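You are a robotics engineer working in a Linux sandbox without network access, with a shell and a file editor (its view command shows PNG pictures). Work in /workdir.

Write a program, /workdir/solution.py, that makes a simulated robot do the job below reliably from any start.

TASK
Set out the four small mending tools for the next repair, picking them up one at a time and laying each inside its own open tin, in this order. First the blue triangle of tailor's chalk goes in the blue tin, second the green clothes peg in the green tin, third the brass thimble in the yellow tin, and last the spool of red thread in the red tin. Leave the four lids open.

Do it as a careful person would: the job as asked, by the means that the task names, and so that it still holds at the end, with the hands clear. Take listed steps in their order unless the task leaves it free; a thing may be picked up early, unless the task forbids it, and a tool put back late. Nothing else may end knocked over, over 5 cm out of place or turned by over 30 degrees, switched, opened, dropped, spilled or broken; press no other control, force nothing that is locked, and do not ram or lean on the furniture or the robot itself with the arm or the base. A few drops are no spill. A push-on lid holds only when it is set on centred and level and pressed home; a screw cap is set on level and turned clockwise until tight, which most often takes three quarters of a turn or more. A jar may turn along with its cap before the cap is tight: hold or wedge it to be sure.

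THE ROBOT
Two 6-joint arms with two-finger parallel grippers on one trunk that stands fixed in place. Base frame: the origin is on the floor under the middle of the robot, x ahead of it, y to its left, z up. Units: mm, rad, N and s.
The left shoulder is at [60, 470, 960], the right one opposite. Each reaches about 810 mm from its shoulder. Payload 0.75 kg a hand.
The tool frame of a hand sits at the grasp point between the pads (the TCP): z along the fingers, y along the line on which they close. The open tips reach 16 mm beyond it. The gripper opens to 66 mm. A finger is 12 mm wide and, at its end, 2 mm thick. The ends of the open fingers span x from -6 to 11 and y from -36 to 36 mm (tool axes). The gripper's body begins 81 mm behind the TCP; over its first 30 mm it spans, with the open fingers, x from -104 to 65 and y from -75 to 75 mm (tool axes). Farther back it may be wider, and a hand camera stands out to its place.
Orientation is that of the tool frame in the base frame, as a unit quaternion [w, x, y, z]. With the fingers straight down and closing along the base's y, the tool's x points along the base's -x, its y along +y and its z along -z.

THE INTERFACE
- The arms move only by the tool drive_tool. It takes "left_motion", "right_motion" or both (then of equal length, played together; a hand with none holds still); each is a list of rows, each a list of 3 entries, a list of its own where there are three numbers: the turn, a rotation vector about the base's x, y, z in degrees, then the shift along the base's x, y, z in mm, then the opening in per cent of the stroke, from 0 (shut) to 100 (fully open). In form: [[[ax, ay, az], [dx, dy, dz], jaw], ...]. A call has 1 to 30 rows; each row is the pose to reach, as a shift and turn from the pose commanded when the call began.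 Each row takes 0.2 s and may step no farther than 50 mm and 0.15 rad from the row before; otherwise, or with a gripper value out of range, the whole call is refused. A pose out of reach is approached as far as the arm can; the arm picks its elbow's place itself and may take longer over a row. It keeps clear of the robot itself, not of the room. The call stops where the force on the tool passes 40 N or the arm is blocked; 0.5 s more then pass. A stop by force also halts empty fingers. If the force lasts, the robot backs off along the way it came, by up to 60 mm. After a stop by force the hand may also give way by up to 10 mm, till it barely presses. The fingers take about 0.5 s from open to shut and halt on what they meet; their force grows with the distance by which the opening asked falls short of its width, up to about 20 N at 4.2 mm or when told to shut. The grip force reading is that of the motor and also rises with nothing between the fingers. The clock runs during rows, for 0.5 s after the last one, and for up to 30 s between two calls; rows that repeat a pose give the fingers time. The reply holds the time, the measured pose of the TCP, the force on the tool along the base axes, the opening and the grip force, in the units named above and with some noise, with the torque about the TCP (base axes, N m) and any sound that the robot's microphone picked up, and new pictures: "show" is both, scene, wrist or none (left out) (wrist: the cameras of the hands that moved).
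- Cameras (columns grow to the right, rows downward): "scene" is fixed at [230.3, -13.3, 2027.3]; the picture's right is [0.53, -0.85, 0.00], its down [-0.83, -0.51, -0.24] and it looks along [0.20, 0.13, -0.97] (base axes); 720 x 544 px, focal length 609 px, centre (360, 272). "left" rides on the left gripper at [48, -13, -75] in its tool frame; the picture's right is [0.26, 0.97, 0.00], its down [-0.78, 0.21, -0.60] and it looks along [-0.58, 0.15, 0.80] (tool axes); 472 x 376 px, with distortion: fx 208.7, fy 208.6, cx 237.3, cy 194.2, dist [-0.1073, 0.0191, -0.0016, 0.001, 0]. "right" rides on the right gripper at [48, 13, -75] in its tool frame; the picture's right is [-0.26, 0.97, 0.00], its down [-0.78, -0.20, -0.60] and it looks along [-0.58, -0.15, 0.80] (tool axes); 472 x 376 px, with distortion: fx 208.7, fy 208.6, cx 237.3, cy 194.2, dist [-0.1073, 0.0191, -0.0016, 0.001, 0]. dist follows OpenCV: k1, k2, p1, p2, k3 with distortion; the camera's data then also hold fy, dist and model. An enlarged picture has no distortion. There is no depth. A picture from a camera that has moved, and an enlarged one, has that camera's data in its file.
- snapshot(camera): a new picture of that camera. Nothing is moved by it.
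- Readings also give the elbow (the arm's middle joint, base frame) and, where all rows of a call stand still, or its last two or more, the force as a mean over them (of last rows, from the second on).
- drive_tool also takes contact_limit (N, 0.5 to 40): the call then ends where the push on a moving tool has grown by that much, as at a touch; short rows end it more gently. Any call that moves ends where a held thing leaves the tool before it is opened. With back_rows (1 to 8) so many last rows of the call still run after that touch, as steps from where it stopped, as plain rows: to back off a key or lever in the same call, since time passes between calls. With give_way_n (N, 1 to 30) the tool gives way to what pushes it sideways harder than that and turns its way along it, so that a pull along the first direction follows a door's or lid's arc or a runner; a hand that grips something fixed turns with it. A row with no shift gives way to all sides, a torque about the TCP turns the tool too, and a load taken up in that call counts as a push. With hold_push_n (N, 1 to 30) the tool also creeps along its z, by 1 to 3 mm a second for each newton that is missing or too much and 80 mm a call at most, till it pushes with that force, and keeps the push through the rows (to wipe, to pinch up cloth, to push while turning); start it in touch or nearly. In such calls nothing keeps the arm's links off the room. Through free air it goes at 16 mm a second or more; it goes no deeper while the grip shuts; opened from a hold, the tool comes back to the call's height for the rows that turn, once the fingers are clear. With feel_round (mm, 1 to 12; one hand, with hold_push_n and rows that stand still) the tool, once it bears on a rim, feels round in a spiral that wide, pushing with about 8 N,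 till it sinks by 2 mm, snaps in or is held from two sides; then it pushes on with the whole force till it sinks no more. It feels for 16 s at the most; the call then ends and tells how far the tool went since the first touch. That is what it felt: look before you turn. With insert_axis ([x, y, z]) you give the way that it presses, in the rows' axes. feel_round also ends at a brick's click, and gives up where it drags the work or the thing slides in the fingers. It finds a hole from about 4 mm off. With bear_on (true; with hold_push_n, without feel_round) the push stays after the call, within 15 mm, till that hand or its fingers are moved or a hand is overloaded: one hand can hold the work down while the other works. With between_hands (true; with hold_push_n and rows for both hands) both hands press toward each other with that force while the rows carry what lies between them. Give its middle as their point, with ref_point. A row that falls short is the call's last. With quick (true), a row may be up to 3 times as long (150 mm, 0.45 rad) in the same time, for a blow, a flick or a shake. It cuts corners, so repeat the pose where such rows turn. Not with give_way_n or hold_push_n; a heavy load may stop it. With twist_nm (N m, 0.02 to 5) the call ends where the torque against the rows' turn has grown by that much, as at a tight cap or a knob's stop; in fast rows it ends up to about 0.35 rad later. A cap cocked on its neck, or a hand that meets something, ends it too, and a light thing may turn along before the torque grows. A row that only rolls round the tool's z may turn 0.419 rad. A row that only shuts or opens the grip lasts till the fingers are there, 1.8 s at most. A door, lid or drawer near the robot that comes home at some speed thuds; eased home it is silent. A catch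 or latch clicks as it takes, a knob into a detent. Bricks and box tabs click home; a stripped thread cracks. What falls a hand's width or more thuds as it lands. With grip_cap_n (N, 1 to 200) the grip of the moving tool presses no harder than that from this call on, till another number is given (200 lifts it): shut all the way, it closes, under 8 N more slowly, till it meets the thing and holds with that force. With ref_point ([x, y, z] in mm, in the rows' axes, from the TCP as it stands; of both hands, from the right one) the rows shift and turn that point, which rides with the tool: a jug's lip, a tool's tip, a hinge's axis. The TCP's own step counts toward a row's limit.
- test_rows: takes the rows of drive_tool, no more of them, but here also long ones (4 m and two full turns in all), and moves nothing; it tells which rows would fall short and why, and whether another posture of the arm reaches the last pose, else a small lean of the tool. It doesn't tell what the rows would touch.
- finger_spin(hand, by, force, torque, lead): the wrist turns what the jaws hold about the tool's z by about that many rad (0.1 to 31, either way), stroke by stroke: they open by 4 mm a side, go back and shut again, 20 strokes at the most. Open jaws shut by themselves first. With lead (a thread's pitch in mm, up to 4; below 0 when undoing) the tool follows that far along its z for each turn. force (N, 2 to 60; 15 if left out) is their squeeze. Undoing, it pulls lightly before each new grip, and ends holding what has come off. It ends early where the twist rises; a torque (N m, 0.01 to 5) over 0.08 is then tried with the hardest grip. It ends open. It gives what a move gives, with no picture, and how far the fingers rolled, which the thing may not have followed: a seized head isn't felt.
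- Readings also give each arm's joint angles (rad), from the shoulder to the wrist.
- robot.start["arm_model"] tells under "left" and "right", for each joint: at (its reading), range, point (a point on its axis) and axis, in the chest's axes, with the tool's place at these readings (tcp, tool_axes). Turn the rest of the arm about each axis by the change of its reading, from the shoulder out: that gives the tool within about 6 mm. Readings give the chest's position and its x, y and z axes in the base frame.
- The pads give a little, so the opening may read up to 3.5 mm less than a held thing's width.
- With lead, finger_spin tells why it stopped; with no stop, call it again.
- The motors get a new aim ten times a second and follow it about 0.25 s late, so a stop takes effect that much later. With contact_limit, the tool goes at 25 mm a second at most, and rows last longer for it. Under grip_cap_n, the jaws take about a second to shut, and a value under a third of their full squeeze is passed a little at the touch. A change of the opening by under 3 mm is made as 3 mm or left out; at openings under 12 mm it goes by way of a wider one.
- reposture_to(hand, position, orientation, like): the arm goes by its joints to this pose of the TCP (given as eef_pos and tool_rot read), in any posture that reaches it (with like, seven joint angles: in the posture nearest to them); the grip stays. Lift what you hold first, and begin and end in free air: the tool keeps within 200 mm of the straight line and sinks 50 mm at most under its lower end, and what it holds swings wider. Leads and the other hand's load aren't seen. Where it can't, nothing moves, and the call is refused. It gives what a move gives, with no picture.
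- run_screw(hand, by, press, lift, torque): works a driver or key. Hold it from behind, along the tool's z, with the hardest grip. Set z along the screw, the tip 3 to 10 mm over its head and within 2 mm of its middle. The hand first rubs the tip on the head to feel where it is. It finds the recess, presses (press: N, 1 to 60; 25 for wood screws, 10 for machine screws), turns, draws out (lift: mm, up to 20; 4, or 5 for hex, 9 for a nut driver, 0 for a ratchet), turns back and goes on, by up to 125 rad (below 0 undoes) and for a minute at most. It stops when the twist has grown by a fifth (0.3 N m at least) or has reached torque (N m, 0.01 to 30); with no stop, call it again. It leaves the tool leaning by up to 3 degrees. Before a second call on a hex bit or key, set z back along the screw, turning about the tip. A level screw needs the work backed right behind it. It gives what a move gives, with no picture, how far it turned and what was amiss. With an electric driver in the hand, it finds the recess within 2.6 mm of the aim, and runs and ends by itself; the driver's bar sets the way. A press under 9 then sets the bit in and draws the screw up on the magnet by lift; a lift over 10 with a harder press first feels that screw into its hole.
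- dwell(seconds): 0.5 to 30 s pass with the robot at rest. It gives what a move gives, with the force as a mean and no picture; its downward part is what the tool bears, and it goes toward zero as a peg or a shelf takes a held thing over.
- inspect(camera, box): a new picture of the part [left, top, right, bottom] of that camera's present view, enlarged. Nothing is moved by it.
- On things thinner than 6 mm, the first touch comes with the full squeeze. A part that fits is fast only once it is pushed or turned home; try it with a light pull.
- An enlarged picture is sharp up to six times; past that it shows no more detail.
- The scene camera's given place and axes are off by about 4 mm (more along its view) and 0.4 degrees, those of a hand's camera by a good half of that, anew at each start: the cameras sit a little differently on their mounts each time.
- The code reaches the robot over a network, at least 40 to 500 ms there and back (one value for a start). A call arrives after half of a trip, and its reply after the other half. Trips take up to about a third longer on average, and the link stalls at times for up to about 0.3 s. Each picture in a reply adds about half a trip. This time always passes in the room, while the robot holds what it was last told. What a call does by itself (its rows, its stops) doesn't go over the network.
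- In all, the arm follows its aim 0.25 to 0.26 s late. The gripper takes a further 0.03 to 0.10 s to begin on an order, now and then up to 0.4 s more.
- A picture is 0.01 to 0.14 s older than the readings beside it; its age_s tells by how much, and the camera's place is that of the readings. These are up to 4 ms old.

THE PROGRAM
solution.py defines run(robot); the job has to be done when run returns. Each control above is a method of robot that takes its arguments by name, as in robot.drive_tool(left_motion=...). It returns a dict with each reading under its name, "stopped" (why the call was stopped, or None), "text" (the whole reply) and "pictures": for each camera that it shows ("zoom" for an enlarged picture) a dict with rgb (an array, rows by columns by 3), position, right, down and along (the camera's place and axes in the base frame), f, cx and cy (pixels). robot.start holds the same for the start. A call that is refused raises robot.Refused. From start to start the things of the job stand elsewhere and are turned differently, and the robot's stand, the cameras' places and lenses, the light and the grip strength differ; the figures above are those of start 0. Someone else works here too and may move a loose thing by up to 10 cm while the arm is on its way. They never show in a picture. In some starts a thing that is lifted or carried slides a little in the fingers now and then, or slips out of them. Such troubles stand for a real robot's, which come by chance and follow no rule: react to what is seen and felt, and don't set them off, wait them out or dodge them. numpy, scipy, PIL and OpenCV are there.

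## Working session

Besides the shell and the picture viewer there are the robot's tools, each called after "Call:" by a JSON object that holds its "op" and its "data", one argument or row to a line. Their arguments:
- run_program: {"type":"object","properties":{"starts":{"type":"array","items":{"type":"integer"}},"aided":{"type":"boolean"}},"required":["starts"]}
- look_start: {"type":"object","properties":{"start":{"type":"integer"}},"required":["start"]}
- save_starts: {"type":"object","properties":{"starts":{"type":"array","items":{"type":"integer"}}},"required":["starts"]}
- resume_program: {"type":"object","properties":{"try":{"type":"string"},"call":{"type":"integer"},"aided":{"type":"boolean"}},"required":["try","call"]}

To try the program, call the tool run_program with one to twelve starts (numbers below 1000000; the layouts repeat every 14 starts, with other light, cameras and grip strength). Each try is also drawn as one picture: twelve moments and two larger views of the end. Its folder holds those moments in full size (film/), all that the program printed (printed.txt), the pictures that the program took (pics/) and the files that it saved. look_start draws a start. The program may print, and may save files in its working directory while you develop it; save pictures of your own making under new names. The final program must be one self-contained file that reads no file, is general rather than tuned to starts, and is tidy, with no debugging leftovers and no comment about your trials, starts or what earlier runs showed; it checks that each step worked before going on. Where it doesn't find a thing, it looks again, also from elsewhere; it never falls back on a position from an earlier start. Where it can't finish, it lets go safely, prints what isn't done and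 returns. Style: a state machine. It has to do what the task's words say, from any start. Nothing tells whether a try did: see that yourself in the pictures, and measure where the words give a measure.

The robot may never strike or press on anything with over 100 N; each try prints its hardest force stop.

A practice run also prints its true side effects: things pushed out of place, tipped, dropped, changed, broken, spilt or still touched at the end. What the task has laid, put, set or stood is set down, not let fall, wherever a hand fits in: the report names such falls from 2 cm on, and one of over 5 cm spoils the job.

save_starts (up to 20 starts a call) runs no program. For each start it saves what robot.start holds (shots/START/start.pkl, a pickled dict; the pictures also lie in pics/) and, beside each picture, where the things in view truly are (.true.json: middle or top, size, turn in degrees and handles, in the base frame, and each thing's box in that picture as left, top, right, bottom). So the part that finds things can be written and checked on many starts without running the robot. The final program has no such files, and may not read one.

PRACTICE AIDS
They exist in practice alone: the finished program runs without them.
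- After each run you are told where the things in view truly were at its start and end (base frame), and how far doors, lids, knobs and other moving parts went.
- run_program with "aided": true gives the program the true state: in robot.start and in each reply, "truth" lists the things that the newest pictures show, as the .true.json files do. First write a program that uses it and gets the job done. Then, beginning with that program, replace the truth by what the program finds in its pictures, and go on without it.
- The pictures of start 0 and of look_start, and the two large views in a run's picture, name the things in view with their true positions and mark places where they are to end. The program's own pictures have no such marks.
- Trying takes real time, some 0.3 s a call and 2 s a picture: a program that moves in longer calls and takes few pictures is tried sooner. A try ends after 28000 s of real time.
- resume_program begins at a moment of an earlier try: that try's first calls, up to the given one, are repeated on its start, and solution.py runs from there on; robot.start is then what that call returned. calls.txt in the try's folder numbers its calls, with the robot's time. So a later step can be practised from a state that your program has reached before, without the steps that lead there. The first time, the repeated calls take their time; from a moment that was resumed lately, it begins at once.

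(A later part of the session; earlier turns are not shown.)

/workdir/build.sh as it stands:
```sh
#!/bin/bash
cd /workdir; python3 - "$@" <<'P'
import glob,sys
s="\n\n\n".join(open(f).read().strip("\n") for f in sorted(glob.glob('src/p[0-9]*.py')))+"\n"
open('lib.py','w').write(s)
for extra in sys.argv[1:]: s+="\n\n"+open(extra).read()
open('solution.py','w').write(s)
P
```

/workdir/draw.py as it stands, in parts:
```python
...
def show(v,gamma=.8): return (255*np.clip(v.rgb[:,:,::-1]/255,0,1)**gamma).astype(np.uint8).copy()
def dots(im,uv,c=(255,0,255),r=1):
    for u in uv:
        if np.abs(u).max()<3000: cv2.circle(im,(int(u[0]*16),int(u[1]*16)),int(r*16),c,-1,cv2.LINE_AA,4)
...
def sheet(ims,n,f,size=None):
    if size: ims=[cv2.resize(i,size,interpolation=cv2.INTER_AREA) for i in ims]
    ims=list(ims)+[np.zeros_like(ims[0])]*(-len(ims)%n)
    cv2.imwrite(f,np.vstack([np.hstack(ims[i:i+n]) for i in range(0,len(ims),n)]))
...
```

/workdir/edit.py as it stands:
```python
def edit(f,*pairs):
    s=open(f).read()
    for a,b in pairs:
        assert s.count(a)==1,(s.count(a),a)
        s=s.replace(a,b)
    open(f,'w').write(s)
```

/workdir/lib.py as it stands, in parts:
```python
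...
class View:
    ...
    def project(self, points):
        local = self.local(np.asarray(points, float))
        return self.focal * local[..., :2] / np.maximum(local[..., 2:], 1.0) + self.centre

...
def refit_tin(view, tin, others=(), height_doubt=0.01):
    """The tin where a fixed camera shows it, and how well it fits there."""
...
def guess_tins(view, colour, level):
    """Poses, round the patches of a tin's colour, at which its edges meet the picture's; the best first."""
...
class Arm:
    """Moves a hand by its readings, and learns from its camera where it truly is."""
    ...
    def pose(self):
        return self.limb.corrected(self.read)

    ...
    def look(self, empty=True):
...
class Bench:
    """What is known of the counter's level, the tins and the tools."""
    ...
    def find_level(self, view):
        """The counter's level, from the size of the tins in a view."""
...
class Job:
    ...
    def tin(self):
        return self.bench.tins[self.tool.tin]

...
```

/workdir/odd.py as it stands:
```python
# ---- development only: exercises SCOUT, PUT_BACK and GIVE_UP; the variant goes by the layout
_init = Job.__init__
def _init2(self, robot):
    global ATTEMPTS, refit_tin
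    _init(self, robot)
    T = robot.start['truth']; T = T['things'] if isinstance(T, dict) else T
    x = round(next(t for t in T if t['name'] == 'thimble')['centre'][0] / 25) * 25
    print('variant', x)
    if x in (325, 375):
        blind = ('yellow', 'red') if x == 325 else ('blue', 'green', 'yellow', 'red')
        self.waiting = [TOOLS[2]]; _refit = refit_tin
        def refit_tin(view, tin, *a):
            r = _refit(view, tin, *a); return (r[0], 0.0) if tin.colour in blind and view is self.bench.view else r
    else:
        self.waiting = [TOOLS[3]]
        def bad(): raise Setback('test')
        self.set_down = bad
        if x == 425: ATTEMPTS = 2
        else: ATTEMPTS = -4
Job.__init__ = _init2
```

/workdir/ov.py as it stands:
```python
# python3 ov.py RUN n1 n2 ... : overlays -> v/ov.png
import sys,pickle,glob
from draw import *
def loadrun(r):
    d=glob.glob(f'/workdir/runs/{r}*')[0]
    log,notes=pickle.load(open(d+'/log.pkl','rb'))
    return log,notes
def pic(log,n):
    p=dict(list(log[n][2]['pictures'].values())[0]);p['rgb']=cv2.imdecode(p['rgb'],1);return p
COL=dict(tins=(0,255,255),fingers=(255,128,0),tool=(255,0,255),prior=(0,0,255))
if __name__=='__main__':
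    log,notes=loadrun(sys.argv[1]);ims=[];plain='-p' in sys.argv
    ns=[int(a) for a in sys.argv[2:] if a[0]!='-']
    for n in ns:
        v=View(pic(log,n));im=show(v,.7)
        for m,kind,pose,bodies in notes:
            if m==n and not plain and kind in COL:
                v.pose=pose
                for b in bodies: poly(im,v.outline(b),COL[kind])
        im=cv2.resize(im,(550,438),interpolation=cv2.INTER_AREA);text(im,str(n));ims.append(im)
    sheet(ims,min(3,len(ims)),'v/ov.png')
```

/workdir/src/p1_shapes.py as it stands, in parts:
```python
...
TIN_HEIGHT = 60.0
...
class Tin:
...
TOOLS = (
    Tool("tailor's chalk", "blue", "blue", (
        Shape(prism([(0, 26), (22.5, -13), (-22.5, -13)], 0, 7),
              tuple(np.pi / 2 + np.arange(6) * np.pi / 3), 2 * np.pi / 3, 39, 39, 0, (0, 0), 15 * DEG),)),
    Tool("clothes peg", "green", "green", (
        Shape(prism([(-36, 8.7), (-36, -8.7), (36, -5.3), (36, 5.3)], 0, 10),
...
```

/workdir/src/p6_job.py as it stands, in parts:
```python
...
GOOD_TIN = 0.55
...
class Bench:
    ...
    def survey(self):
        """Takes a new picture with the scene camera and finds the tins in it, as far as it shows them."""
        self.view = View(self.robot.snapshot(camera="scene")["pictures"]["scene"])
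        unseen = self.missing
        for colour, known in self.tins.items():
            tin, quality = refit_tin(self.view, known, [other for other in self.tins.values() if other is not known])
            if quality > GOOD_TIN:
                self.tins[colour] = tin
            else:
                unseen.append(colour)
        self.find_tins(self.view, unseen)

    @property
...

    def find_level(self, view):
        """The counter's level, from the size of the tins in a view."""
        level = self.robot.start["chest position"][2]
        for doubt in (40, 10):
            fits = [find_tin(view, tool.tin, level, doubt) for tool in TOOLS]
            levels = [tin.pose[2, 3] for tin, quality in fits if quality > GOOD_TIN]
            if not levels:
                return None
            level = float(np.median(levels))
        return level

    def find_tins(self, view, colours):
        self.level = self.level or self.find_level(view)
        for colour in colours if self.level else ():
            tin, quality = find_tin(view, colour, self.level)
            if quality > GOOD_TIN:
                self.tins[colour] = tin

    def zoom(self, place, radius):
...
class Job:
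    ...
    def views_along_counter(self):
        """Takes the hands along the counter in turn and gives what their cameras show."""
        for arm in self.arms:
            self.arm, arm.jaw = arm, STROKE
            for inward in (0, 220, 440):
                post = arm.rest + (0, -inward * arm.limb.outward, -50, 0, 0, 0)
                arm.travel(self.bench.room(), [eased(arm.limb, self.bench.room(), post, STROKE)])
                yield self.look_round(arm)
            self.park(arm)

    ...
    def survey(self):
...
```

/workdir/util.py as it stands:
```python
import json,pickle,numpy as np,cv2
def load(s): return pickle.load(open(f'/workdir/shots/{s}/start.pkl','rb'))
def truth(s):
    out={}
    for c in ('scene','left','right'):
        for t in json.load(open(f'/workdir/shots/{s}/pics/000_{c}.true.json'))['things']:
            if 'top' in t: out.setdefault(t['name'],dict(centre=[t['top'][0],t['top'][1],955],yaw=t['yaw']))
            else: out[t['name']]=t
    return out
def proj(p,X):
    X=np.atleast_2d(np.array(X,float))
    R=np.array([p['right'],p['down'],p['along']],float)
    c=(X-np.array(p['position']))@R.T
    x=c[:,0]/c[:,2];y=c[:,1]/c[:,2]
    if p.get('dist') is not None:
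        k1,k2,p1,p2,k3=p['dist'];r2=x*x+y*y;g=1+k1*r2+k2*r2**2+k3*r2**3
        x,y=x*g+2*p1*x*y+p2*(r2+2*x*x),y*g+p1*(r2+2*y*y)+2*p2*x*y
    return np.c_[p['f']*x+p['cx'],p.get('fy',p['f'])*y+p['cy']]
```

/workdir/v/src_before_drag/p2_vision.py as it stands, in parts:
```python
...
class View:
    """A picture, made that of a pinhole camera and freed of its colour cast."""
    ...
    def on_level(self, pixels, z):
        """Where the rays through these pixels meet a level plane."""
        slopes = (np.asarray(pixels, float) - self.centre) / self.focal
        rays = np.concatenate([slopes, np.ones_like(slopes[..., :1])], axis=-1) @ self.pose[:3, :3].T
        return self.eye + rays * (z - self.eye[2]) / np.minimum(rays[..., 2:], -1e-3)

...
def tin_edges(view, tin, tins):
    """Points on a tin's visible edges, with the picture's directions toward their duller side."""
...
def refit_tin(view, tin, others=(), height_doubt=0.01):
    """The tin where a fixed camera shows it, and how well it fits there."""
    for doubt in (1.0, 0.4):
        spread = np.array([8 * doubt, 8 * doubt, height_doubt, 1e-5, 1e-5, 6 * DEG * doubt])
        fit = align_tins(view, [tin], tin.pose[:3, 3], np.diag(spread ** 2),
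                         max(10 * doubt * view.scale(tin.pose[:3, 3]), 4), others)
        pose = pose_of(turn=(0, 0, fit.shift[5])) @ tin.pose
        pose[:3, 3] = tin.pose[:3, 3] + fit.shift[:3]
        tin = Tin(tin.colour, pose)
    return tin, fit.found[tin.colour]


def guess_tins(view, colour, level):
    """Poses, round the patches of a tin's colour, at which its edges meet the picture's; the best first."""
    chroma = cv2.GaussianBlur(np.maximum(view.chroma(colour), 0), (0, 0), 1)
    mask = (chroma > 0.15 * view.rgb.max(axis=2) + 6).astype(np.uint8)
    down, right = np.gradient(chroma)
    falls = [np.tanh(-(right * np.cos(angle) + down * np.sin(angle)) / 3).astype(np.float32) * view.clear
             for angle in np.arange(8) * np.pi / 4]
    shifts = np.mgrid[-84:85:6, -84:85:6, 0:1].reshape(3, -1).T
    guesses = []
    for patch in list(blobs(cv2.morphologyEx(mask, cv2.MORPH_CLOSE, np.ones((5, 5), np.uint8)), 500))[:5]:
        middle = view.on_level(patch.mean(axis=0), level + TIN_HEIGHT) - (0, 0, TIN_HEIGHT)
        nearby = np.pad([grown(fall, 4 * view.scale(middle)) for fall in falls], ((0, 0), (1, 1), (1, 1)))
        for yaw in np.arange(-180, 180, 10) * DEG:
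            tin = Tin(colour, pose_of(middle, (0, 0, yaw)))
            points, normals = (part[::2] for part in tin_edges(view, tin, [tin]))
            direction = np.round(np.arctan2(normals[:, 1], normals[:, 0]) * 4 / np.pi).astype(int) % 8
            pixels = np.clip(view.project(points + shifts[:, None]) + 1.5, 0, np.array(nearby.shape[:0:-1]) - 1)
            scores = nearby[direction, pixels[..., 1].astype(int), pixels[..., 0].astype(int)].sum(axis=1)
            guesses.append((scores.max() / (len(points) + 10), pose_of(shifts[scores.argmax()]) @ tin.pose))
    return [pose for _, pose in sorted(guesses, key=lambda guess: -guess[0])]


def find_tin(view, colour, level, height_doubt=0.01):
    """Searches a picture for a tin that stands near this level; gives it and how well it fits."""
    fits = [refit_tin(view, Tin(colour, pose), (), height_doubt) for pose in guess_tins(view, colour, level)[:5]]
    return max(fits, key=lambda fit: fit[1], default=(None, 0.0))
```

Call:
{"op": "run_program", "data": {
  "starts": [3,7,2,9],
  "aided": true
}}

```text
start 3: the program ran to its end; ended at 323 s after 138 calls; force stops 0; side effects: none; picture: runs/016_start3/film.png
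truly, at the start (base frame, mm): tailors chalk middle [295.0, 253.0, 928.0], turned 160.0 degrees; blue hinged tin top [435.0, 260.0, 929.0], turned -90.0 degrees; clothes peg middle [306.0, 90.0, 930.0], turned -173.0 degrees; green hinged tin top [435.0, 100.0, 929.0], turned -90.0 degrees; thimble middle [325.0, -50.0, 935.0], turned -90.0 degrees; yellow hinged tin top [435.0, -60.0, 929.0], turned -90.0 degrees; thread spool middle [325.0, -180.0, 947.0], turned -90.0 degrees; red hinged tin top [435.0, -220.0, 929.0], turned -90.0 degrees; peg leg ag middle [307.0, 98.0, 930.0], turned to -0.0 degrees (shut 0.0, open 17.0); green hinged tin lid middle [497.0, 100.0, 1031.0], turned to 105.0 degrees (shut 0.0, open 105.0); yellow hinged tin lid middle [497.0, -60.0, 1031.0], turned to 105.0 degrees (shut 0.0, open 105.0); green hinged tin middle [435.0, 100.0, 955.0], turned -90.0 degrees; red hinged tin lid middle [497.0, -220.0, 1031.0], turned to 105.0 degrees (shut 0.0, open 105.0); yellow hinged tin middle [435.0, -60.0, 955.0], turned -90.0 degrees; red hinged tin middle [435.0, -220.0, 955.0], turned -90.0 degrees; blue hinged tin lid middle [497.0, 260.0, 1031.0], turned to 105.0 degrees (shut 0.0, open 105.0)
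truly, at the end (base frame, mm): tailors chalk middle [295.0, 253.0, 928.0], turned 160.0 degrees; blue hinged tin top [435.0, 260.0, 929.0], turned -90.0 degrees; clothes peg middle [306.0, 90.0, 930.0], turned -173.0 degrees; green hinged tin top [435.0, 100.0, 929.0], turned -90.0 degrees; thimble middle [325.0, -50.0, 935.0], turned -90.0 degrees; yellow hinged tin top [435.0, -60.0, 929.0], turned -90.0 degrees; thread spool middle [325.0, -180.0, 947.0], turned -90.0 degrees; red hinged tin top [435.0, -220.0, 929.0], turned -90.0 degrees; yellow duster middle [432.0, -812.0, 926.0], its own corners [[314.0, -731.0, 926.0], [349.0, -925.0, 926.0], [545.0, -890.0, 926.0], [509.0, -696.0, 926.0]], 100% lying open; blue hinged tin lid middle [497.0, 260.0, 1031.0], turned to 105.0 degrees (shut 0.0, open 105.0); measuring jug middle [610.0, -687.0, 983.0], turned -120.0 degrees; card laundry ticket middle [560.0, 410.0, 925.0], turned -90.0 degrees; blue hinged tin middle [435.0, 260.0, 955.0], turned -90.0 degrees; red hinged tin lid middle [497.0, -220.0, 1031.0], turned to 105.0 degrees (shut 0.0, open 105.0); detergent cup middle [650.0, -530.0, 958.0], turned -90.0 degrees; red hinged tin middle [435.0, -220.0, 955.0], turned -90.0 degrees
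truly, parts that move: peg leg ag turns from 0 (shut) to 17 (open) degrees: -0 at the start, -0 to -0 on the way, -0 at the end; green hinged tin lid turns from 0 (shut) to 105 (open) degrees: 105 at the start, 105 to 105 on the way, 105 at the end; yellow hinged tin lid turns from 0 (shut) to 105 (open) degrees: 105 at the start, 105 to 105 on the way, 105 at the end; red hinged tin lid turns from 0 (shut) to 105 (open) degrees: 105 at the start, 105 to 105 on the way, 105 at the end; blue hinged tin lid turns from 0 (shut) to 105 (open) degrees: 105 at the start, 105 to 105 on the way, 105 at the end; peg leg cm turns from 0 (shut) to 17 (open) degrees: -0 at the start, -0 to -0 on the way, -0 at the end
variant 325
APPROACH: the tool does not lie as it did
APPROACH: the tool rests otherwise than it seemed
APPROACH: the tool does not lie as it did
APPROACH: the tool does not lie as it did
APPROACH: the tool does not lie as it did
APPROACH: the tool does not lie as it did
APPROACH: the tool does not lie as it did
APPROACH: the tool does not lie as it did
APPROACH: the tool has been moved
APPROACH: the way leads out of the arm's reach
Not done: the tailor's chalk was not seen in the blue tin.
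Not done: the clothes peg was not seen in the green tin.
Not done: the thimble was not seen in the yellow tin.
Not done: the thread spool was not seen in the red tin.
calls 139 cpu 121

start 7: the program ran to its end; ended at 37 s after 18 calls; force stops 0; side effects: none; picture: runs/016_start7/film.png
truly, at the start (base frame, mm): tailors chalk middle [375.0, 198.0, 928.0], turned 124.0 degrees; blue hinged tin top [485.0, 210.0, 929.0], turned -90.0 degrees; clothes peg middle [379.0, 40.0, 930.0], turned -90.0 degrees; green hinged tin top [485.0, 50.0, 929.0], turned -90.0 degrees; thimble middle [375.0, -100.0, 935.0], turned -90.0 degrees; yellow hinged tin top [485.0, -110.0, 929.0], turned -90.0 degrees; thread spool middle [388.0, -228.0, 947.0], turned 119.0 degrees; red hinged tin top [485.0, -270.0, 929.0], turned -90.0 degrees; peg leg ag middle [371.0, 43.0, 930.0], turned to -0.0 degrees (shut 0.0, open 17.0); yellow hinged tin middle [485.0, -110.0, 955.0], turned -90.0 degrees; yellow hinged tin lid middle [547.0, -110.0, 1031.0], turned to 105.0 degrees (shut 0.0, open 105.0); rechargeable cell middle [461.0, 641.0, 932.0], turned -89.0 degrees; red hinged tin middle [485.0, -270.0, 955.0], turned -90.0 degrees; red hinged tin lid middle [547.0, -270.0, 1031.0], turned to 105.0 degrees (shut 0.0, open 105.0); green hinged tin middle [485.0, 50.0, 955.0], turned -90.0 degrees; green hinged tin lid middle [547.0, 50.0, 1031.0], turned to 105.0 degrees (shut 0.0, open 105.0)
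truly, at the end (base frame, mm): tailors chalk middle [375.0, 198.0, 928.0], turned 124.0 degrees; blue hinged tin top [485.0, 210.0, 929.0], turned -90.0 degrees; clothes peg middle [379.0, 40.0, 930.0], turned -90.0 degrees; green hinged tin top [485.0, 50.0, 929.0], turned -90.0 degrees; thimble middle [375.0, -100.0, 935.0], turned -90.0 degrees; yellow hinged tin top [485.0, -110.0, 929.0], turned -90.0 degrees; thread spool middle [388.0, -228.0, 947.0], turned 119.0 degrees; red hinged tin top [485.0, -270.0, 929.0], turned -90.0 degrees; red hinged tin lid middle [547.0, -270.0, 1031.0], turned to 105.0 degrees (shut 0.0, open 105.0); red hinged tin middle [485.0, -270.0, 955.0], turned -90.0 degrees; yellow duster middle [483.0, -861.0, 926.0], its own corners [[364.0, -781.0, 926.0], [399.0, -975.0, 926.0], [595.0, -940.0, 926.0], [560.0, -746.0, 926.0]], 100% lying open; card laundry ticket middle [610.0, 360.0, 925.0], turned -90.0 degrees
truly, parts that move: peg leg ag turns from 0 (shut) to 17 (open) degrees: -0 at the start, -0 to -0 on the way, -0 at the end; yellow hinged tin lid turns from 0 (shut) to 105 (open) degrees: 105 at the start, 105 to 105 on the way, 105 at the end; red hinged tin lid turns from 0 (shut) to 105 (open) degrees: 105 at the start, 105 to 105 on the way, 105 at the end; green hinged tin lid turns from 0 (shut) to 105 (open) degrees: 105 at the start, 105 to 105 on the way, 105 at the end; blue hinged tin lid turns from 0 (shut) to 105 (open) degrees: 105 at the start, 105 to 105 on the way, 105 at the end; peg leg cm turns from 0 (shut) to 17 (open) degrees: -0 at the start, -0 to -0 on the way, -0 at the end; peg leg cj turns from 0 (shut) to 17 (open) degrees: -0 at the start, -0 to -0 on the way, -0 at the end
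variant 375
Not done: the tailor's chalk was not seen in the blue tin.
Not done: the clothes peg was not seen in the green tin.
Not done: the thimble was not seen in the yellow tin.
Not done: the thread spool was not seen in the red tin.
calls 19 cpu 15

start 2: the program ran to its end; ended at 92 s after 81 calls; force stops 0; side effects: none; picture: runs/016_start2/film.png
truly, at the start (base frame, mm): tailors chalk middle [401.0, 179.0, 928.0], turned 148.0 degrees; blue hinged tin top [535.0, 160.0, 929.0], turned -90.0 degrees; clothes peg middle [439.0, -3.0, 930.0], turned 82.0 degrees; green hinged tin top [535.0, 0.0, 929.0], turned -90.0 degrees; thimble middle [425.0, -150.0, 935.0], turned -90.0 degrees; yellow hinged tin top [535.0, -160.0, 929.0], turned -90.0 degrees; thread spool middle [425.0, -280.0, 947.0], turned -90.0 degrees; red hinged tin top [535.0, -320.0, 929.0], turned -90.0 degrees; rechargeable cell middle [461.0, 591.0, 932.0], turned -96.0 degrees; peg leg ag middle [447.0, -8.0, 930.0], turned to -0.0 degrees (shut 0.0, open 17.0); rechargeable cell middle [512.0, 591.0, 932.0], turned -89.0 degrees; yellow hinged tin middle [535.0, -160.0, 955.0], turned -90.0 degrees; yellow hinged tin lid middle [597.0, -160.0, 1031.0], turned to 105.0 degrees (shut 0.0, open 105.0); green hinged tin middle [535.0, 0.0, 955.0], turned -90.0 degrees; green hinged tin lid middle [597.0, 0.0, 1031.0], turned to 105.0 degrees (shut 0.0, open 105.0); red hinged tin middle [535.0, -320.0, 955.0], turned -90.0 degrees
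truly, at the end (base frame, mm): tailors chalk middle [401.0, 179.0, 928.0], turned 148.0 degrees; blue hinged tin top [535.0, 160.0, 929.0], turned -90.0 degrees; clothes peg middle [439.0, -3.0, 930.0], turned 82.0 degrees; green hinged tin top [535.0, 0.0, 929.0], turned -90.0 degrees; thimble middle [425.0, -150.0, 935.0], turned -90.0 degrees; yellow hinged tin top [535.0, -160.0, 929.0], turned -90.0 degrees; thread spool middle [426.0, -287.0, 947.0], turned -87.0 degrees; red hinged tin top [535.0, -320.0, 929.0], turned -90.0 degrees; rechargeable cell middle [461.0, 591.0, 932.0], turned -96.0 degrees; rechargeable cell middle [512.0, 591.0, 932.0], turned -89.0 degrees; leak alarm middle [483.0, 750.0, 938.0], turned -90.0 degrees; red hinged tin middle [535.0, -320.0, 955.0], turned -90.0 degrees; red hinged tin lid middle [597.0, -320.0, 1031.0], turned to 105.0 degrees (shut 0.0, open 105.0)
truly, parts that move: peg leg ag turns from 0 (shut) to 17 (open) degrees: -0 at the start, -0 to -0 on the way, -0 at the end; yellow hinged tin lid turns from 0 (shut) to 105 (open) degrees: 105 at the start, 105 to 105 on the way, 105 at the end; green hinged tin lid turns from 0 (shut) to 105 (open) degrees: 105 at the start, 105 to 105 on the way, 105 at the end; red hinged tin lid turns from 0 (shut) to 105 (open) degrees: 105 at the start, 105 to 105 on the way, 105 at the end; peg leg cj turns from 0 (shut) to 17 (open) degrees: -0 at the start, -0 to -0 on the way, -0 at the end; peg leg ck turns from 0 (shut) to 17 (open) degrees: -0 at the start, -0 to -0 on the way, -0 at the end; peg leg cm turns from 0 (shut) to 17 (open) degrees: -0 at the start, -0 to -0 on the way, -0 at the end
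variant 425
SET_DOWN: test
SET_DOWN: test
Not done: the tailor's chalk was not seen in the blue tin.
Not done: the clothes peg was not seen in the green tin.
Not done: the thimble was not seen in the yellow tin.
Not done: the thread spool was not seen in the red tin.
calls 82 cpu 14

start 9: the program ran to its end; ended at 90 s after 58 calls; force stops 0; side effects: none; picture: runs/016_start9/film.png
truly, at the start (base frame, mm): tailors chalk middle [239.0, 150.0, 928.0], turned 169.0 degrees; blue hinged tin top [385.0, 210.0, 929.0], turned -90.0 degrees; clothes peg middle [279.0, 40.0, 930.0], turned -90.0 degrees; green hinged tin top [385.0, 50.0, 929.0], turned -90.0 degrees; thimble middle [275.0, -100.0, 935.0], turned -90.0 degrees; yellow hinged tin top [385.0, -110.0, 929.0], turned -90.0 degrees; thread spool middle [284.0, -227.0, 947.0], turned -168.0 degrees; red hinged tin top [385.0, -270.0, 929.0], turned -90.0 degrees; green hinged tin lid middle [447.0, 50.0, 1031.0], turned to 105.0 degrees (shut 0.0, open 105.0); yellow hinged tin lid middle [447.0, -110.0, 1031.0], turned to 105.0 degrees (shut 0.0, open 105.0); blue hinged tin lid middle [447.0, 210.0, 1031.0], turned to 105.0 degrees (shut 0.0, open 105.0); peg leg ag middle [271.0, 43.0, 930.0], turned to -0.0 degrees (shut 0.0, open 17.0); yellow hinged tin middle [385.0, -110.0, 955.0], turned -90.0 degrees; green hinged tin middle [385.0, 50.0, 955.0], turned -90.0 degrees; red hinged tin lid middle [447.0, -270.0, 1031.0], turned to 105.0 degrees (shut 0.0, open 105.0); blue hinged tin middle [385.0, 210.0, 955.0], turned -90.0 degrees
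truly, at the end (base frame, mm): tailors chalk middle [239.0, 150.0, 928.0], turned 169.0 degrees; blue hinged tin top [385.0, 210.0, 929.0], turned -90.0 degrees; clothes peg middle [279.0, 40.0, 930.0], turned -90.0 degrees; green hinged tin top [385.0, 50.0, 929.0], turned -90.0 degrees; thimble middle [275.0, -100.0, 935.0], turned -90.0 degrees; yellow hinged tin top [385.0, -110.0, 929.0], turned -90.0 degrees; thread spool middle [389.0, -271.0, 951.0], turned -156.0 degrees; red hinged tin top [385.0, -270.0, 929.0], turned -90.0 degrees; red hinged tin lid middle [447.0, -270.0, 1031.0], turned to 105.0 degrees (shut 0.0, open 105.0); red hinged tin middle [385.0, -270.0, 955.0], turned -90.0 degrees; yellow hinged tin lid middle [447.0, -110.0, 1031.0], turned to 105.0 degrees (shut 0.0, open 105.0); yellow hinged tin middle [385.0, -110.0, 955.0], turned -90.0 degrees; peg leg cj middle [553.0, -316.0, 936.0], turned to -0.0 degrees (shut 0.0, open 17.0); clothes peg middle [562.0, -319.0, 936.0], turned -93.0 degrees; peg leg ck middle [586.0, -317.0, 936.0], turned to -0.0 degrees (shut 0.0, open 17.0); laundry pod middle [534.0, -120.0, 933.0], turned -76.0 degrees
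truly, parts that move: green hinged tin lid turns from 0 (shut) to 105 (open) degrees: 105 at the start, 105 to 105 on the way, 105 at the end; yellow hinged tin lid turns from 0 (shut) to 105 (open) degrees: 105 at the start, 105 to 105 on the way, 105 at the end; blue hinged tin lid turns from 0 (shut) to 105 (open) degrees: 105 at the start, 105 to 105 on the way, 105 at the end; peg leg ag turns from 0 (shut) to 17 (open) degrees: -0 at the start, -0 to -0 on the way, -0 at the end; red hinged tin lid turns from 0 (shut) to 105 (open) degrees: 105 at the start, 105 to 105 on the way, 105 at the end; peg leg cj turns from 0 (shut) to 17 (open) degrees: -0 at the start, -0 to -0 on the way, -0 at the end; peg leg ck turns from 0 (shut) to 17 (open) degrees: -0 at the start, -0 to -0 on the way, -0 at the end
variant 275
SET_DOWN: test
Not done: the tailor's chalk was not seen in the blue tin.
Not done: the clothes peg was not seen in the green tin.
Not done: the thimble was not seen in the yellow tin.
Not done: the thread spool was not seen in the red tin.
calls 59 cpu 14
```

```bash
cd /workdir; sed 's/np.float64(\([^)]*\))/\1/g' runs/016_start3/trace.txt | head -42 | grep -v "^  [0-9]* [lr] " | cut -c1-190; grep snapshot runs/016_start7/trace.txt | tr '\n' ' '; cat > /tmp/a.py <<'E'
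import sys; sys.path.insert(0,'/workdir')
from ov import *
a,_=loadrun('016_start7')
ns=[i for i,l in enumerate(a) if l[0]=='snapshot' and l[1]['camera']!='scene']
sheet([pic(a,n)['rgb'][...,::-1] for n in ns],3,'v/ov.png')
E
python3 /tmp/a.py
```

```text
  3 snapshot {'camera': 'scene'}
level 920.0972952566235 {'b': (431.6, 253.3, -0.1), 'g': (431.1, 92.9, -0.0)}
== SURVEY -> SCOUT
  5 snapshot {'camera': 'left'}
  align {'b': (16, 0.0)}
tins [] err [0.0 0.0 0.0 | 0.0 0.0 0.0] sd [10.2 10.2 10.2 | 3.8 3.8 3.8] mount [ 3.  -2.  -1.7] at [285.6 566.5 1099.5 y-0.0 l-0.6,0.3]
  7 snapshot {'camera': 'left'}
  align {'b': (77, 0.95), 'g': (19, 0.95)}
tins ['blue'] err [-0.6 -2.3 -4.6 | -0.9 1.2 0.4] sd [3.0 3.8 4.9 | 0.9 1.3 0.7] mount [ 3.  -2.  -1.8] at [276.2 339.5 1099.9 y0.3 l0.1,0.9]
  9 snapshot {'camera': 'left'}
  align {'b': (97, 0.93), 'g': (118, 0.99)}
tins ['blue', 'green'] err [-0.4 -2.0 -2.8 | -0.3 1.5 0.5] sd [1.5 2.8 2.8 | 0.5 0.8 0.6] mount [ 3.  -2.  -1.9] at [282.5 119.7 1098.2 y0.1 l1.1,-0.4]
  12 snapshot {'camera': 'right'}
  align {}
tins [] err [0.0 0.0 0.0 | 0.0 0.0 0.0] sd [10.2 10.2 10.2 | 3.8 3.8 3.8] mount [0.  1.8 3.3] at [285.1 -564.9 1098.1 y0.1 l0.7,0.7]
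  14 snapshot {'camera': 'right'}
  align {}
tins [] err [0.0 0.0 0.0 | 0.0 0.0 0.0] sd [11.4 11.4 11.4 | 4.3 4.3 4.3] mount [0.  1.7 3.4] at [276.2 -341.7 1100.7 y-0.4 l-1.3,-0.6]
  16 snapshot {'camera': 'right'}
  align {'b': (2, 0.0), 'g': (14, 0.43), 'r': (104, 0.2)}
tins [] err [0.0 0.0 0.0 | 0.0 0.0 0.0] sd [12.5 12.5 12.5 | 4.7 4.7 4.7] mount [0.  1.8 3.2] at [284.4 -119.2 1099.5 y-0.0 l-0.1,-0.5]
== SCOUT -> SURVEY
  18 snapshot {'camera': 'scene'}
level 920.0972952566235 {'b': (431.6, 253.3, -0.1), 'g': (431.1, 92.8, -0.0), 'r': (615.8, -199.5, -170.7), 'y': (542.9, -59.0, 176.2)}
  19 inspect {'camera': 'scene', 'box': [81, 413, 212, 512]}
  20 inspect {'camera': 'scene', 'box': [122, 318, 249, 414]}
  21 inspect {'camera': 'scene', 'box': [88, 443, 220, 543]}
locate brass#1 (636.6 212.3 920.1) y-79 m0.77
== SURVEY -> PLAN
plan 1.0 c506 [-90.  15.  16.] -2.0 30.0 [569.9 -66.8 20.0 y28.2 l-23.7,-25.9]
plan -1.0 c3428 [-90. -49.  35.] -2.0 30.0 [564.7 -78.3 11.2 y-38.4 l2.0,-23.0]
== PLAN -> APPROACH
  3 snapshot {'camera': 'scene'}   5 snapshot {'camera': 'left'}   7 snapshot {'camera': 'left'}   9 snapshot {'camera': 'left'}   12 snapshot {'camera': 'right'}   14 snapshot {'camera': 'right'}   16 snapshot {'camera': 'right'}   18 snapshot {'camera': 'scene'} 
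```

View /workdir/v/ov.png

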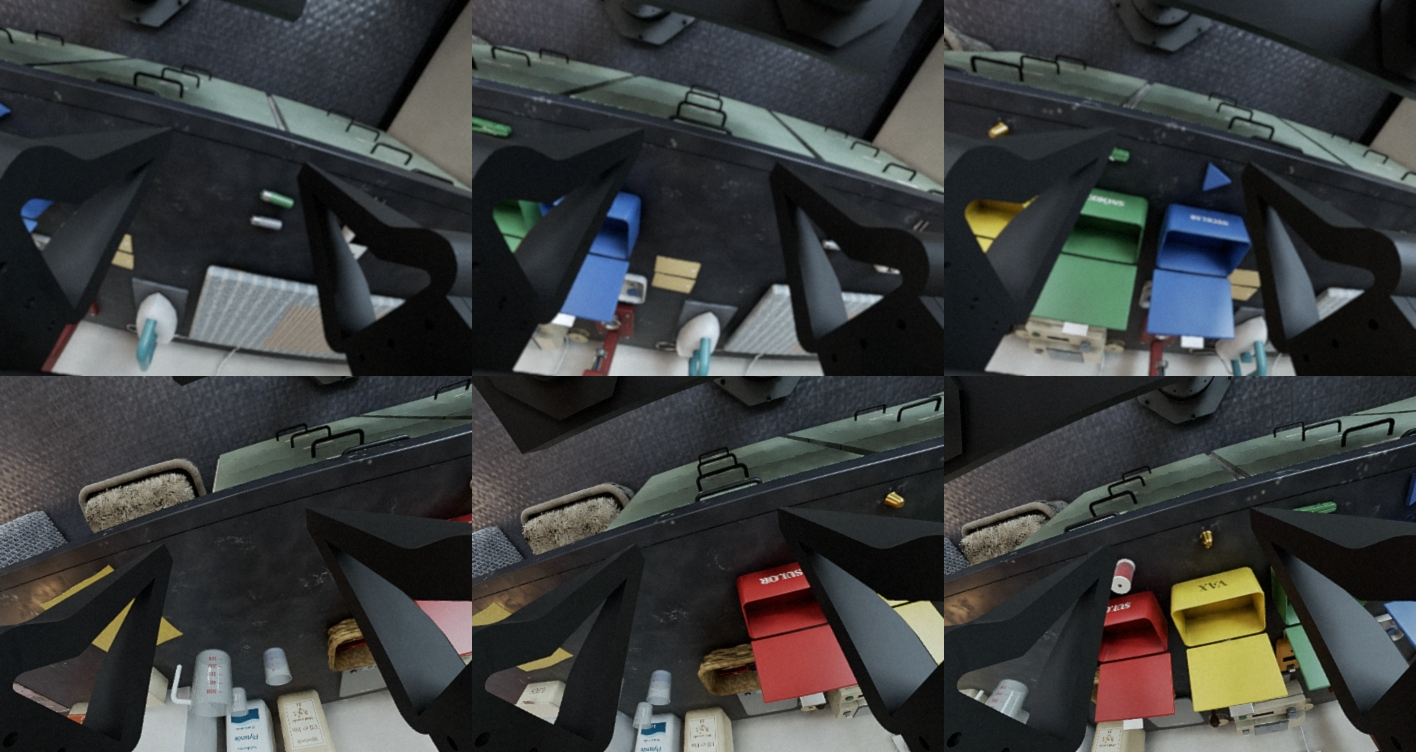

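```bash
cd /workdir; python3 - <<'E'
from edit import edit
edit('src/p2_vision.py',('''        middle = view.on_level(patch.mean(axis=0), level + TIN_HEIGHT) - (0, 0, TIN_HEIGHT)
''','''        places = view.on_level(patch, level + TIN_HEIGHT) - (0, 0, TIN_HEIGHT)
        distances = np.linalg.norm(places - view.eye, axis=1)
        middle = places[distances <= np.percentile(distances, 60)].mean(axis=0)     # the lid seems farther off
'''))
E
./build.sh dbg.py; cat > t_scout.py <<'E'
from ov import *
for run,X,Y in (('016_start7',485,210),('016_start3',435,260)):
    log,notes=loadrun(run)
    for n in (5,7,9,12,14,16):
        p=pic(log,n);side=log[n][1]['camera'];v=View(p)
        class R: start=dict(log[0][2],pictures={s:dict(q,rgb=cv2.imdecode(q['rgb'],1)) for s,q in log[0][2]['pictures'].items()}); snapshot=lambda s,camera:{'pictures':{side:p}}
        arm=Arm(R(),side);v=arm.look();o=[]
        for k,tool in enumerate(TOOLS):
            t,q=find_tin(v,tool.tin,925)
            if t is not None and q>.3: o.append('%s q%.2f n%d (%.0f %.0f y%.0f)'%(tool.tin[0],q,len(tin_edges(v,t,[t])[0]),t.pose[0,3]-X,t.pose[1,3]-Y+160*k,np.degrees(np.arctan2(t.pose[1,0],t.pose[0,0]))))
        print(run,n,' | '.join(o),'level',Bench(R()).find_level(v),flush=True)
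E
cat > t_q.py <<'E'
from ov import *
for d in sorted(glob.glob('runs/013*')+glob.glob('runs/014*')):
    log,notes=loadrun(d[5:]);n=next(i for i,l in enumerate(log) if l[0]=='snapshot');v=View(pic(log,n))
    class R: start=log[0][2]
    b=Bench(R());lv=b.find_level(v);F=[find_tin(v,t.tin,lv) for t in TOOLS]
    print(d[9:],'%.0f'%lv,[(round(float(q),2),len(tin_edges(v,t,[t])[0]),round(np.degrees(np.arctan2(t.pose[1,0],t.pose[0,0])))) for t,q in F],flush=True)
E
export OMP_NUM_THREADS=1; (timeout 550 python3 t_q.py > v/q.txt & timeout 550 python3 t_scout.py; wait); cat v/q.txt
```

```text
016_start7 5  level None
016_start7 7 b q0.72 n52 (-0 21 y-89) | y q0.34 n106 (167 493 y177) | r q0.36 n144 (448 501 y96) level 962.627899732004
016_start7 9 b q0.39 n155 (12 -0 y-4) | g q0.54 n100 (13 -5 y0) | r q0.33 n141 (547 484 y-90) level 937.837210695088
016_start7 12 y q0.32 n25 (-58 -675 y131) level None
016_start7 14 r q0.93 n102 (-4 -8 y5) level None
016_start7 16 b q0.51 n43 (-131 -110 y2) | g q0.83 n36 (-2 -7 y6) | y q0.67 n145 (8 -7 y3) | r q0.50 n126 (27 -12 y2) level 938.1415709760698
016_start3 5  level None
016_start3 7 b q0.96 n71 (2 -3 y-2) | g q0.35 n100 (-137 73 y-1) | y q0.37 n101 (144 484 y178) level 1025.7826279989881
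016_start3 9 b q0.84 n99 (4 -4 y-1) | g q0.92 n114 (1 -5 y-1) level 927.887060794415
016_start3 12 y q0.34 n53 (-47 -704 y-82) level None
016_start3 14 y q0.35 n136 (199 -302 y-119) | r q0.73 n60 (12 7 y-3) level 932.7794471851435
016_start3 16 y q0.87 n91 (-2 7 y-3) | r q0.82 n129 (-12 8 y-3) level 925.1296507341194
start25 921 [(0.76, 135, 0), (0.81, 134, 0), (0.84, 134, 0), (0.82, 132, 1)]
start37 929 [(0.89, 145, 0), (0.97, 155, 0), (0.98, 155, 0), (0.99, 155, 0)]
start38 926 [(0.71, 134, -1), (0.71, 132, -1), (0.76, 132, -1), (0.75, 130, 0)]
start47 931 [(0.95, 137, 0), (0.96, 135, 0), (0.79, 135, 0), (0.76, 137, 0)]
start55 919 [(0.83, 133, 0), (0.8, 141, 0), (0.9, 155, 0), (0.87, 156, 0)]
start60 919 [(0.92, 156, 0), (0.9, 155, 0), (0.99, 142, 0), (0.99, 153, 0)]
start62 933 [(0.92, 154, 0), (0.98, 154, 0), (0.99, 155, -1), (0.95, 155, -1)]
start65 927 [(0.88, 138, 0), (0.93, 136, 0), (0.95, 124, 0), (0.92, 115, 0)]
start66 924 [(0.97, 155, 0), (0.94, 155, 0), (0.96, 155, 0), (0.9, 156, 0)]
start70 928 [(0.93, 155, 0), (0.97, 155, 0), (0.97, 145, 0), (0.95, 155, 0)]
start100 926 [(0.8, 128, -1), (0.79, 155, 0), (0.87, 156, -1), (0.87, 156, -1)]
start101 929 [(0.69, 143, 0), (0.77, 142, 0), (0.88, 137, -1), (0.84, 136, -1)]
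start102 926 [(0.9, 156, 0), (0.84, 155, -1), (0.98, 153, 0), (0.95, 153, 0)]
start103 930 [(0.75, 155, 0), (0.65, 155, -1), (0.71, 156, -1), (0.56, 156, -1)]
start104 922 [(0.88, 137, 0), (0.94, 156, 0), (0.97, 156, 0), (0.87, 156, 0)]
start105 922 [(0.95, 155, -1), (0.97, 155, 0), (0.97, 155, 0), (0.96, 156, 0)]
start106 924 [(0.87, 115, 0), (0.96, 137, 1), (0.96, 139, 0), (0.83, 139, 0)]
start107 926 [(0.98, 155, 0), (0.97, 144, 0), (0.98, 155, 0), (0.99, 156, 0)]
start108 936 [(0.86, 139, 0), (0.97, 122, 0), (0.96, 137, 0), (0.95, 139, 0)]
start109 927 [(0.95, 139, 0), (0.97, 138, 0), (0.97, 122, 0), (0.96, 138, 0)]
start110 921 [(0.8, 137, 0), (0.94, 134, 0), (0.97, 134, 0), (0.9, 137, 0)]
start111 935 [(0.76, 139, 0), (0.83, 139, -1), (0.84, 139, 0), (0.83, 123, 0)]
```

```bash
cd /workdir; cat > t_q2.py <<'E'
from util import load,truth
from draw import *
import sys
for s in map(int,sys.argv[1:]):
    st=load(s);T=truth(s);v=View(st['pictures']['scene'])
    class R: start=st
    lv=Bench(R()).find_level(v)
    ref=next((np.array(T[t.tin+' hinged tin']['centre'][:2])+(0,160*k) for k,t in enumerate(TOOLS) if t.tin+' hinged tin' in T))
    for k,tool in enumerate(TOOLS):
        fits=[refit_tin(v,Tin(tool.tin,p)) for p in guess_tins(v,tool.tin,lv)[:5]]
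        ok=[np.linalg.norm(t.pose[:2,3]-ref+(0,160*k))<22 and abs(np.arctan2(t.pose[1,0],t.pose[0,0]))<.08 for t,q in fits]
        print(s,tool.tin,'%.0f'%lv,'%.2f'%max([q for (t,q),o in zip(fits,ok) if o],default=0),'%.2f'%max([q for (t,q),o in zip(fits,ok) if not o],default=0),flush=True)
E
export OMP_NUM_THREADS=1; (timeout 570 python3 t_q2.py $(seq 0 29) > v/q1.txt & timeout 570 python3 t_q2.py $(seq 30 59) > v/q2.txt; wait); cat v/q1.txt v/q2.txt | wc -l; echo right; cat v/q1.txt v/q2.txt | sort -k4 -n | head -22 | paste - -; echo wrong; cat v/q1.txt v/q2.txt | sort -k5 -n -r | head -12 | paste - -; cat > /tmp/a.py <<'E'
import sys; sys.path.insert(0,'/workdir')
from ov import *
log,notes=loadrun('014_start103');v=View(pic(log,3));ims=[]
for c in ('red','green'):
    t,q=find_tin(v,c,930);u=v.project(t.pose[:3,3]+(20,0,60));z=4
    M=np.array([[z,0,330-z*u[0]],[0,z,300-z*u[1]]]);im=cv2.warpAffine(show(v,1),M,(660,600),flags=cv2.INTER_CUBIC)
    dots(im,(v.project(tin_edges(v,t,[t])[0])-u)*z+(330,300),(255,255,0),1.5);ims.append(im)
sheet(ims,2,'v/ov.png')
E
python3 /tmp/a.py
```

```text
240
right
37 green 932 0.00 0.28	9 red 930 0.00 0.26
23 red 930 0.42 0.28	9 green 930 0.51 0.30
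37 blue 932 0.61 0.38	23 yellow 930 0.63 0.52
9 yellow 930 0.65 0.55	38 blue 924 0.68 0.27
9 blue 930 0.68 0.34	23 green 930 0.69 0.49
37 red 932 0.70 0.60	25 blue 921 0.71 0.29
38 green 924 0.73 0.26	34 red 924 0.74 0.27
57 red 928 0.74 0.41	38 red 924 0.75 0.49
33 blue 928 0.76 0.00	4 green 929 0.76 0.24
47 yellow 931 0.77 0.52	13 green 933 0.78 0.40
38 yellow 924 0.78 0.29	39 blue 934 0.78 0.00
wrong
0 red 928 0.99 0.73	21 red 919 0.97 0.72
11 red 926 0.97 0.72	0 green 928 0.97 0.72
15 blue 916 0.99 0.71	7 green 924 0.99 0.70
11 green 926 0.97 0.70	7 blue 924 0.94 0.68
15 green 916 0.96 0.68	0 blue 928 0.93 0.68
22 red 930 0.97 0.66	0 yellow 928 0.99 0.66
```

View /workdir/v/ov.png

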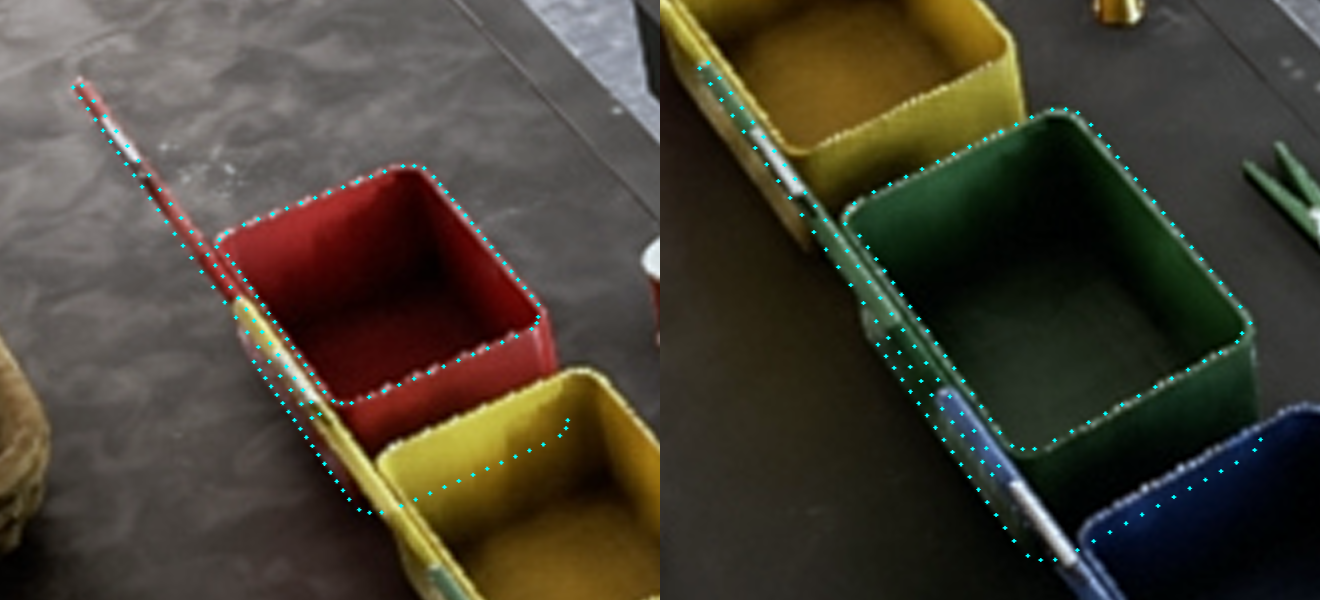

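```bash
cd /workdir; python3 - <<'E'
from edit import edit
edit('src/p2_vision.py',('''    return tin, fit.found[tin.colour]
''','''    return tin, fit.found[tin.colour] * min(fit.count[tin.colour] / 90, 1)
'''),
('''    """The tin where a fixed camera shows it, and how well it fits there."""''','''    """The tin where a view shows it, and how well it fits there; less so if little of it is seen."""'''),
('''def find_tin(view, colour, level, height_doubt=0.01):''','''def find_tin(view, colour, level, others=(), height_doubt=0.01):'''),
('''    fits = [refit_tin(view, Tin(colour, pose), (), height_doubt) for pose in guess_tins(view, colour, level)[:5]]
''','''    fits = [refit_tin(view, Tin(colour, pose), others, height_doubt) for pose in guess_tins(view, colour, level)[:5]]
'''))
edit('src/p6_job.py',('''        unseen = self.missing
        for colour, known in self.tins.items():
            tin, quality = refit_tin(self.view, known, [other for other in self.tins.values() if other is not known])
            if quality > GOOD_TIN:
                self.tins[colour] = tin
            else:
                unseen.append(colour)
        self.find_tins(self.view, unseen)
''','''        unseen = self.missing
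        for colour, known in self.tins.items():
            if not self.accept(*refit_tin(self.view, known, self.tins_but(colour))):
                unseen.append(colour)
        self.find_tins(self.view, unseen)
        self.find_tins(self.view, self.missing)     # now that the tins that hide them are known
'''),
('''    def find_level(self, view):''','''    def tins_but(self, colour):
        return [tin for tin in self.tins.values() if tin.colour != colour]

    def accept(self, tin, quality):
        if quality > GOOD_TIN:
            self.tins[tin.colour] = tin
        return quality > GOOD_TIN

    def find_level(self, view):'''),
('''find_tin(view, tool.tin, level, doubt) for''','''find_tin(view, tool.tin, level, height_doubt=doubt) for'''),
('''            tin, quality = find_tin(view, colour, self.level)
            if quality > GOOD_TIN:
                self.tins[colour] = tin
''','''            self.accept(*find_tin(view, colour, self.level, self.tins_but(colour)))
'''))
E
./build.sh dbg.py odd.py; cat > t_q.py <<'E'
from ov import *
for d in sorted(glob.glob('runs/013*')+glob.glob('runs/014*')):
    log,notes=loadrun(d[5:]);n=next(i for i,l in enumerate(log) if l[0]=='snapshot')
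    class R: start=log[0][2];snapshot=lambda s,camera:{'pictures':{'scene':pic(log,n)}}
    b=Bench(R());b.survey();F=[refit_tin(b.view,t,b.tins_but(t.colour)) for t in b.tins.values()]
    print(d[9:],'%.0f'%b.level,' '.join('%.2f/%d/%d'%(q,len(tin_edges(b.view,t,[t]+b.tins_but(t.colour))[0]),round(np.degrees(np.arctan2(t.pose[1,0],t.pose[0,0])))) for t,q in F),flush=True)
E
export OMP_NUM_THREADS=1; (timeout 550 python3 t_q.py > v/q.txt & timeout 550 python3 t_scout.py; wait); paste - - < v/q.txt
```

```text
016_start7 5  level None
016_start7 7 b q0.50 n72 (18 1 y-2) | y q0.34 n106 (167 493 y177) | r q0.36 n144 (448 501 y96) level None
016_start7 9 b q0.39 n155 (12 -0 y-4) | g q0.54 n100 (13 -5 y0) | r q0.33 n141 (547 484 y-90) level 937.837210695088
016_start7 12  level None
016_start7 14 r q0.93 n102 (-4 -8 y5) level None
016_start7 16 g q0.33 n36 (-2 -7 y6) | y q0.67 n145 (8 -7 y3) | r q0.50 n126 (27 -12 y2) level 934.380584130161
016_start3 5  level None
016_start3 7 b q0.83 n80 (2 -3 y-1) | g q0.35 n100 (-137 73 y-1) | y q0.37 n101 (144 484 y178) level None
016_start3 9 b q0.84 n99 (4 -4 y-1) | g q0.92 n114 (1 -5 y-1) level 927.887060794415
016_start3 12  level None
016_start3 14 y q0.35 n136 (199 -302 y-119) | r q0.49 n60 (12 7 y-3) level None
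016_start3 16 y q0.87 n91 (-2 7 y-3) | r q0.82 n129 (-12 8 y-3) level 925.1296507341194
start25 921 0.83/119/-1 0.85/127/0 0.86/131/0 0.82/132/1	start37 929 0.87/145/0 0.98/155/0 0.98/155/0 0.99/155/0
start38 926 0.79/117/-1 0.75/119/-1 0.79/125/-1 0.74/130/0	start47 931 0.95/137/0 0.96/135/0 0.79/135/0 0.77/137/0
start55 919 0.83/133/0 0.80/141/0 0.89/155/0 0.86/156/0	start60 919 0.92/156/0 0.90/155/0 0.99/142/0 0.99/153/0
start62 933 0.92/154/0 0.98/154/0 0.99/155/-1 0.94/155/-1	start65 927 0.88/138/0 0.93/136/0 0.95/124/0 0.92/115/0
start66 924 0.97/155/0 0.94/155/0 0.95/155/0 0.96/144/0	start70 928 0.93/155/0 0.97/155/0 0.97/145/0 0.95/155/0
start100 926 0.81/128/-1 0.79/155/0 0.87/156/-1 0.87/156/-1	start101 929 0.78/114/-1 0.86/123/0 0.90/134/-1 0.83/136/-1
start102 926 0.90/156/0 0.84/155/-1 0.97/153/-1 0.95/153/0	start103 930 0.75/155/0 0.74/137/-1 0.77/132/-1 0.66/128/0
start104 922 0.88/137/0 0.94/156/0 0.97/156/0 0.87/143/-1	start105 922 0.94/155/-1 0.97/155/0 0.97/155/0 0.96/156/0
start106 924 0.87/115/0 0.96/137/1 0.96/139/0 0.83/139/0	start107 926 0.98/155/0 0.97/144/0 0.98/155/0 0.99/156/0
start108 936 0.85/139/0 0.97/122/0 0.96/137/0 0.95/139/0	start109 927 0.95/139/0 0.97/138/0 0.97/122/0 0.96/138/0
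start110 921 0.80/137/0 0.94/134/0 0.97/134/0 0.89/137/0	start111 935 0.76/139/0 0.81/139/-1 0.83/139/0 0.84/123/0
```

```bash
cd /workdir; python3 - <<'E'
from edit import edit
edit('src/p6_job.py',('for inward in (0, 220, 440):','for inward in (80, 220, 360, 500):'))
E
./build.sh dbg.py odd.py
```

```text
(no output)
```

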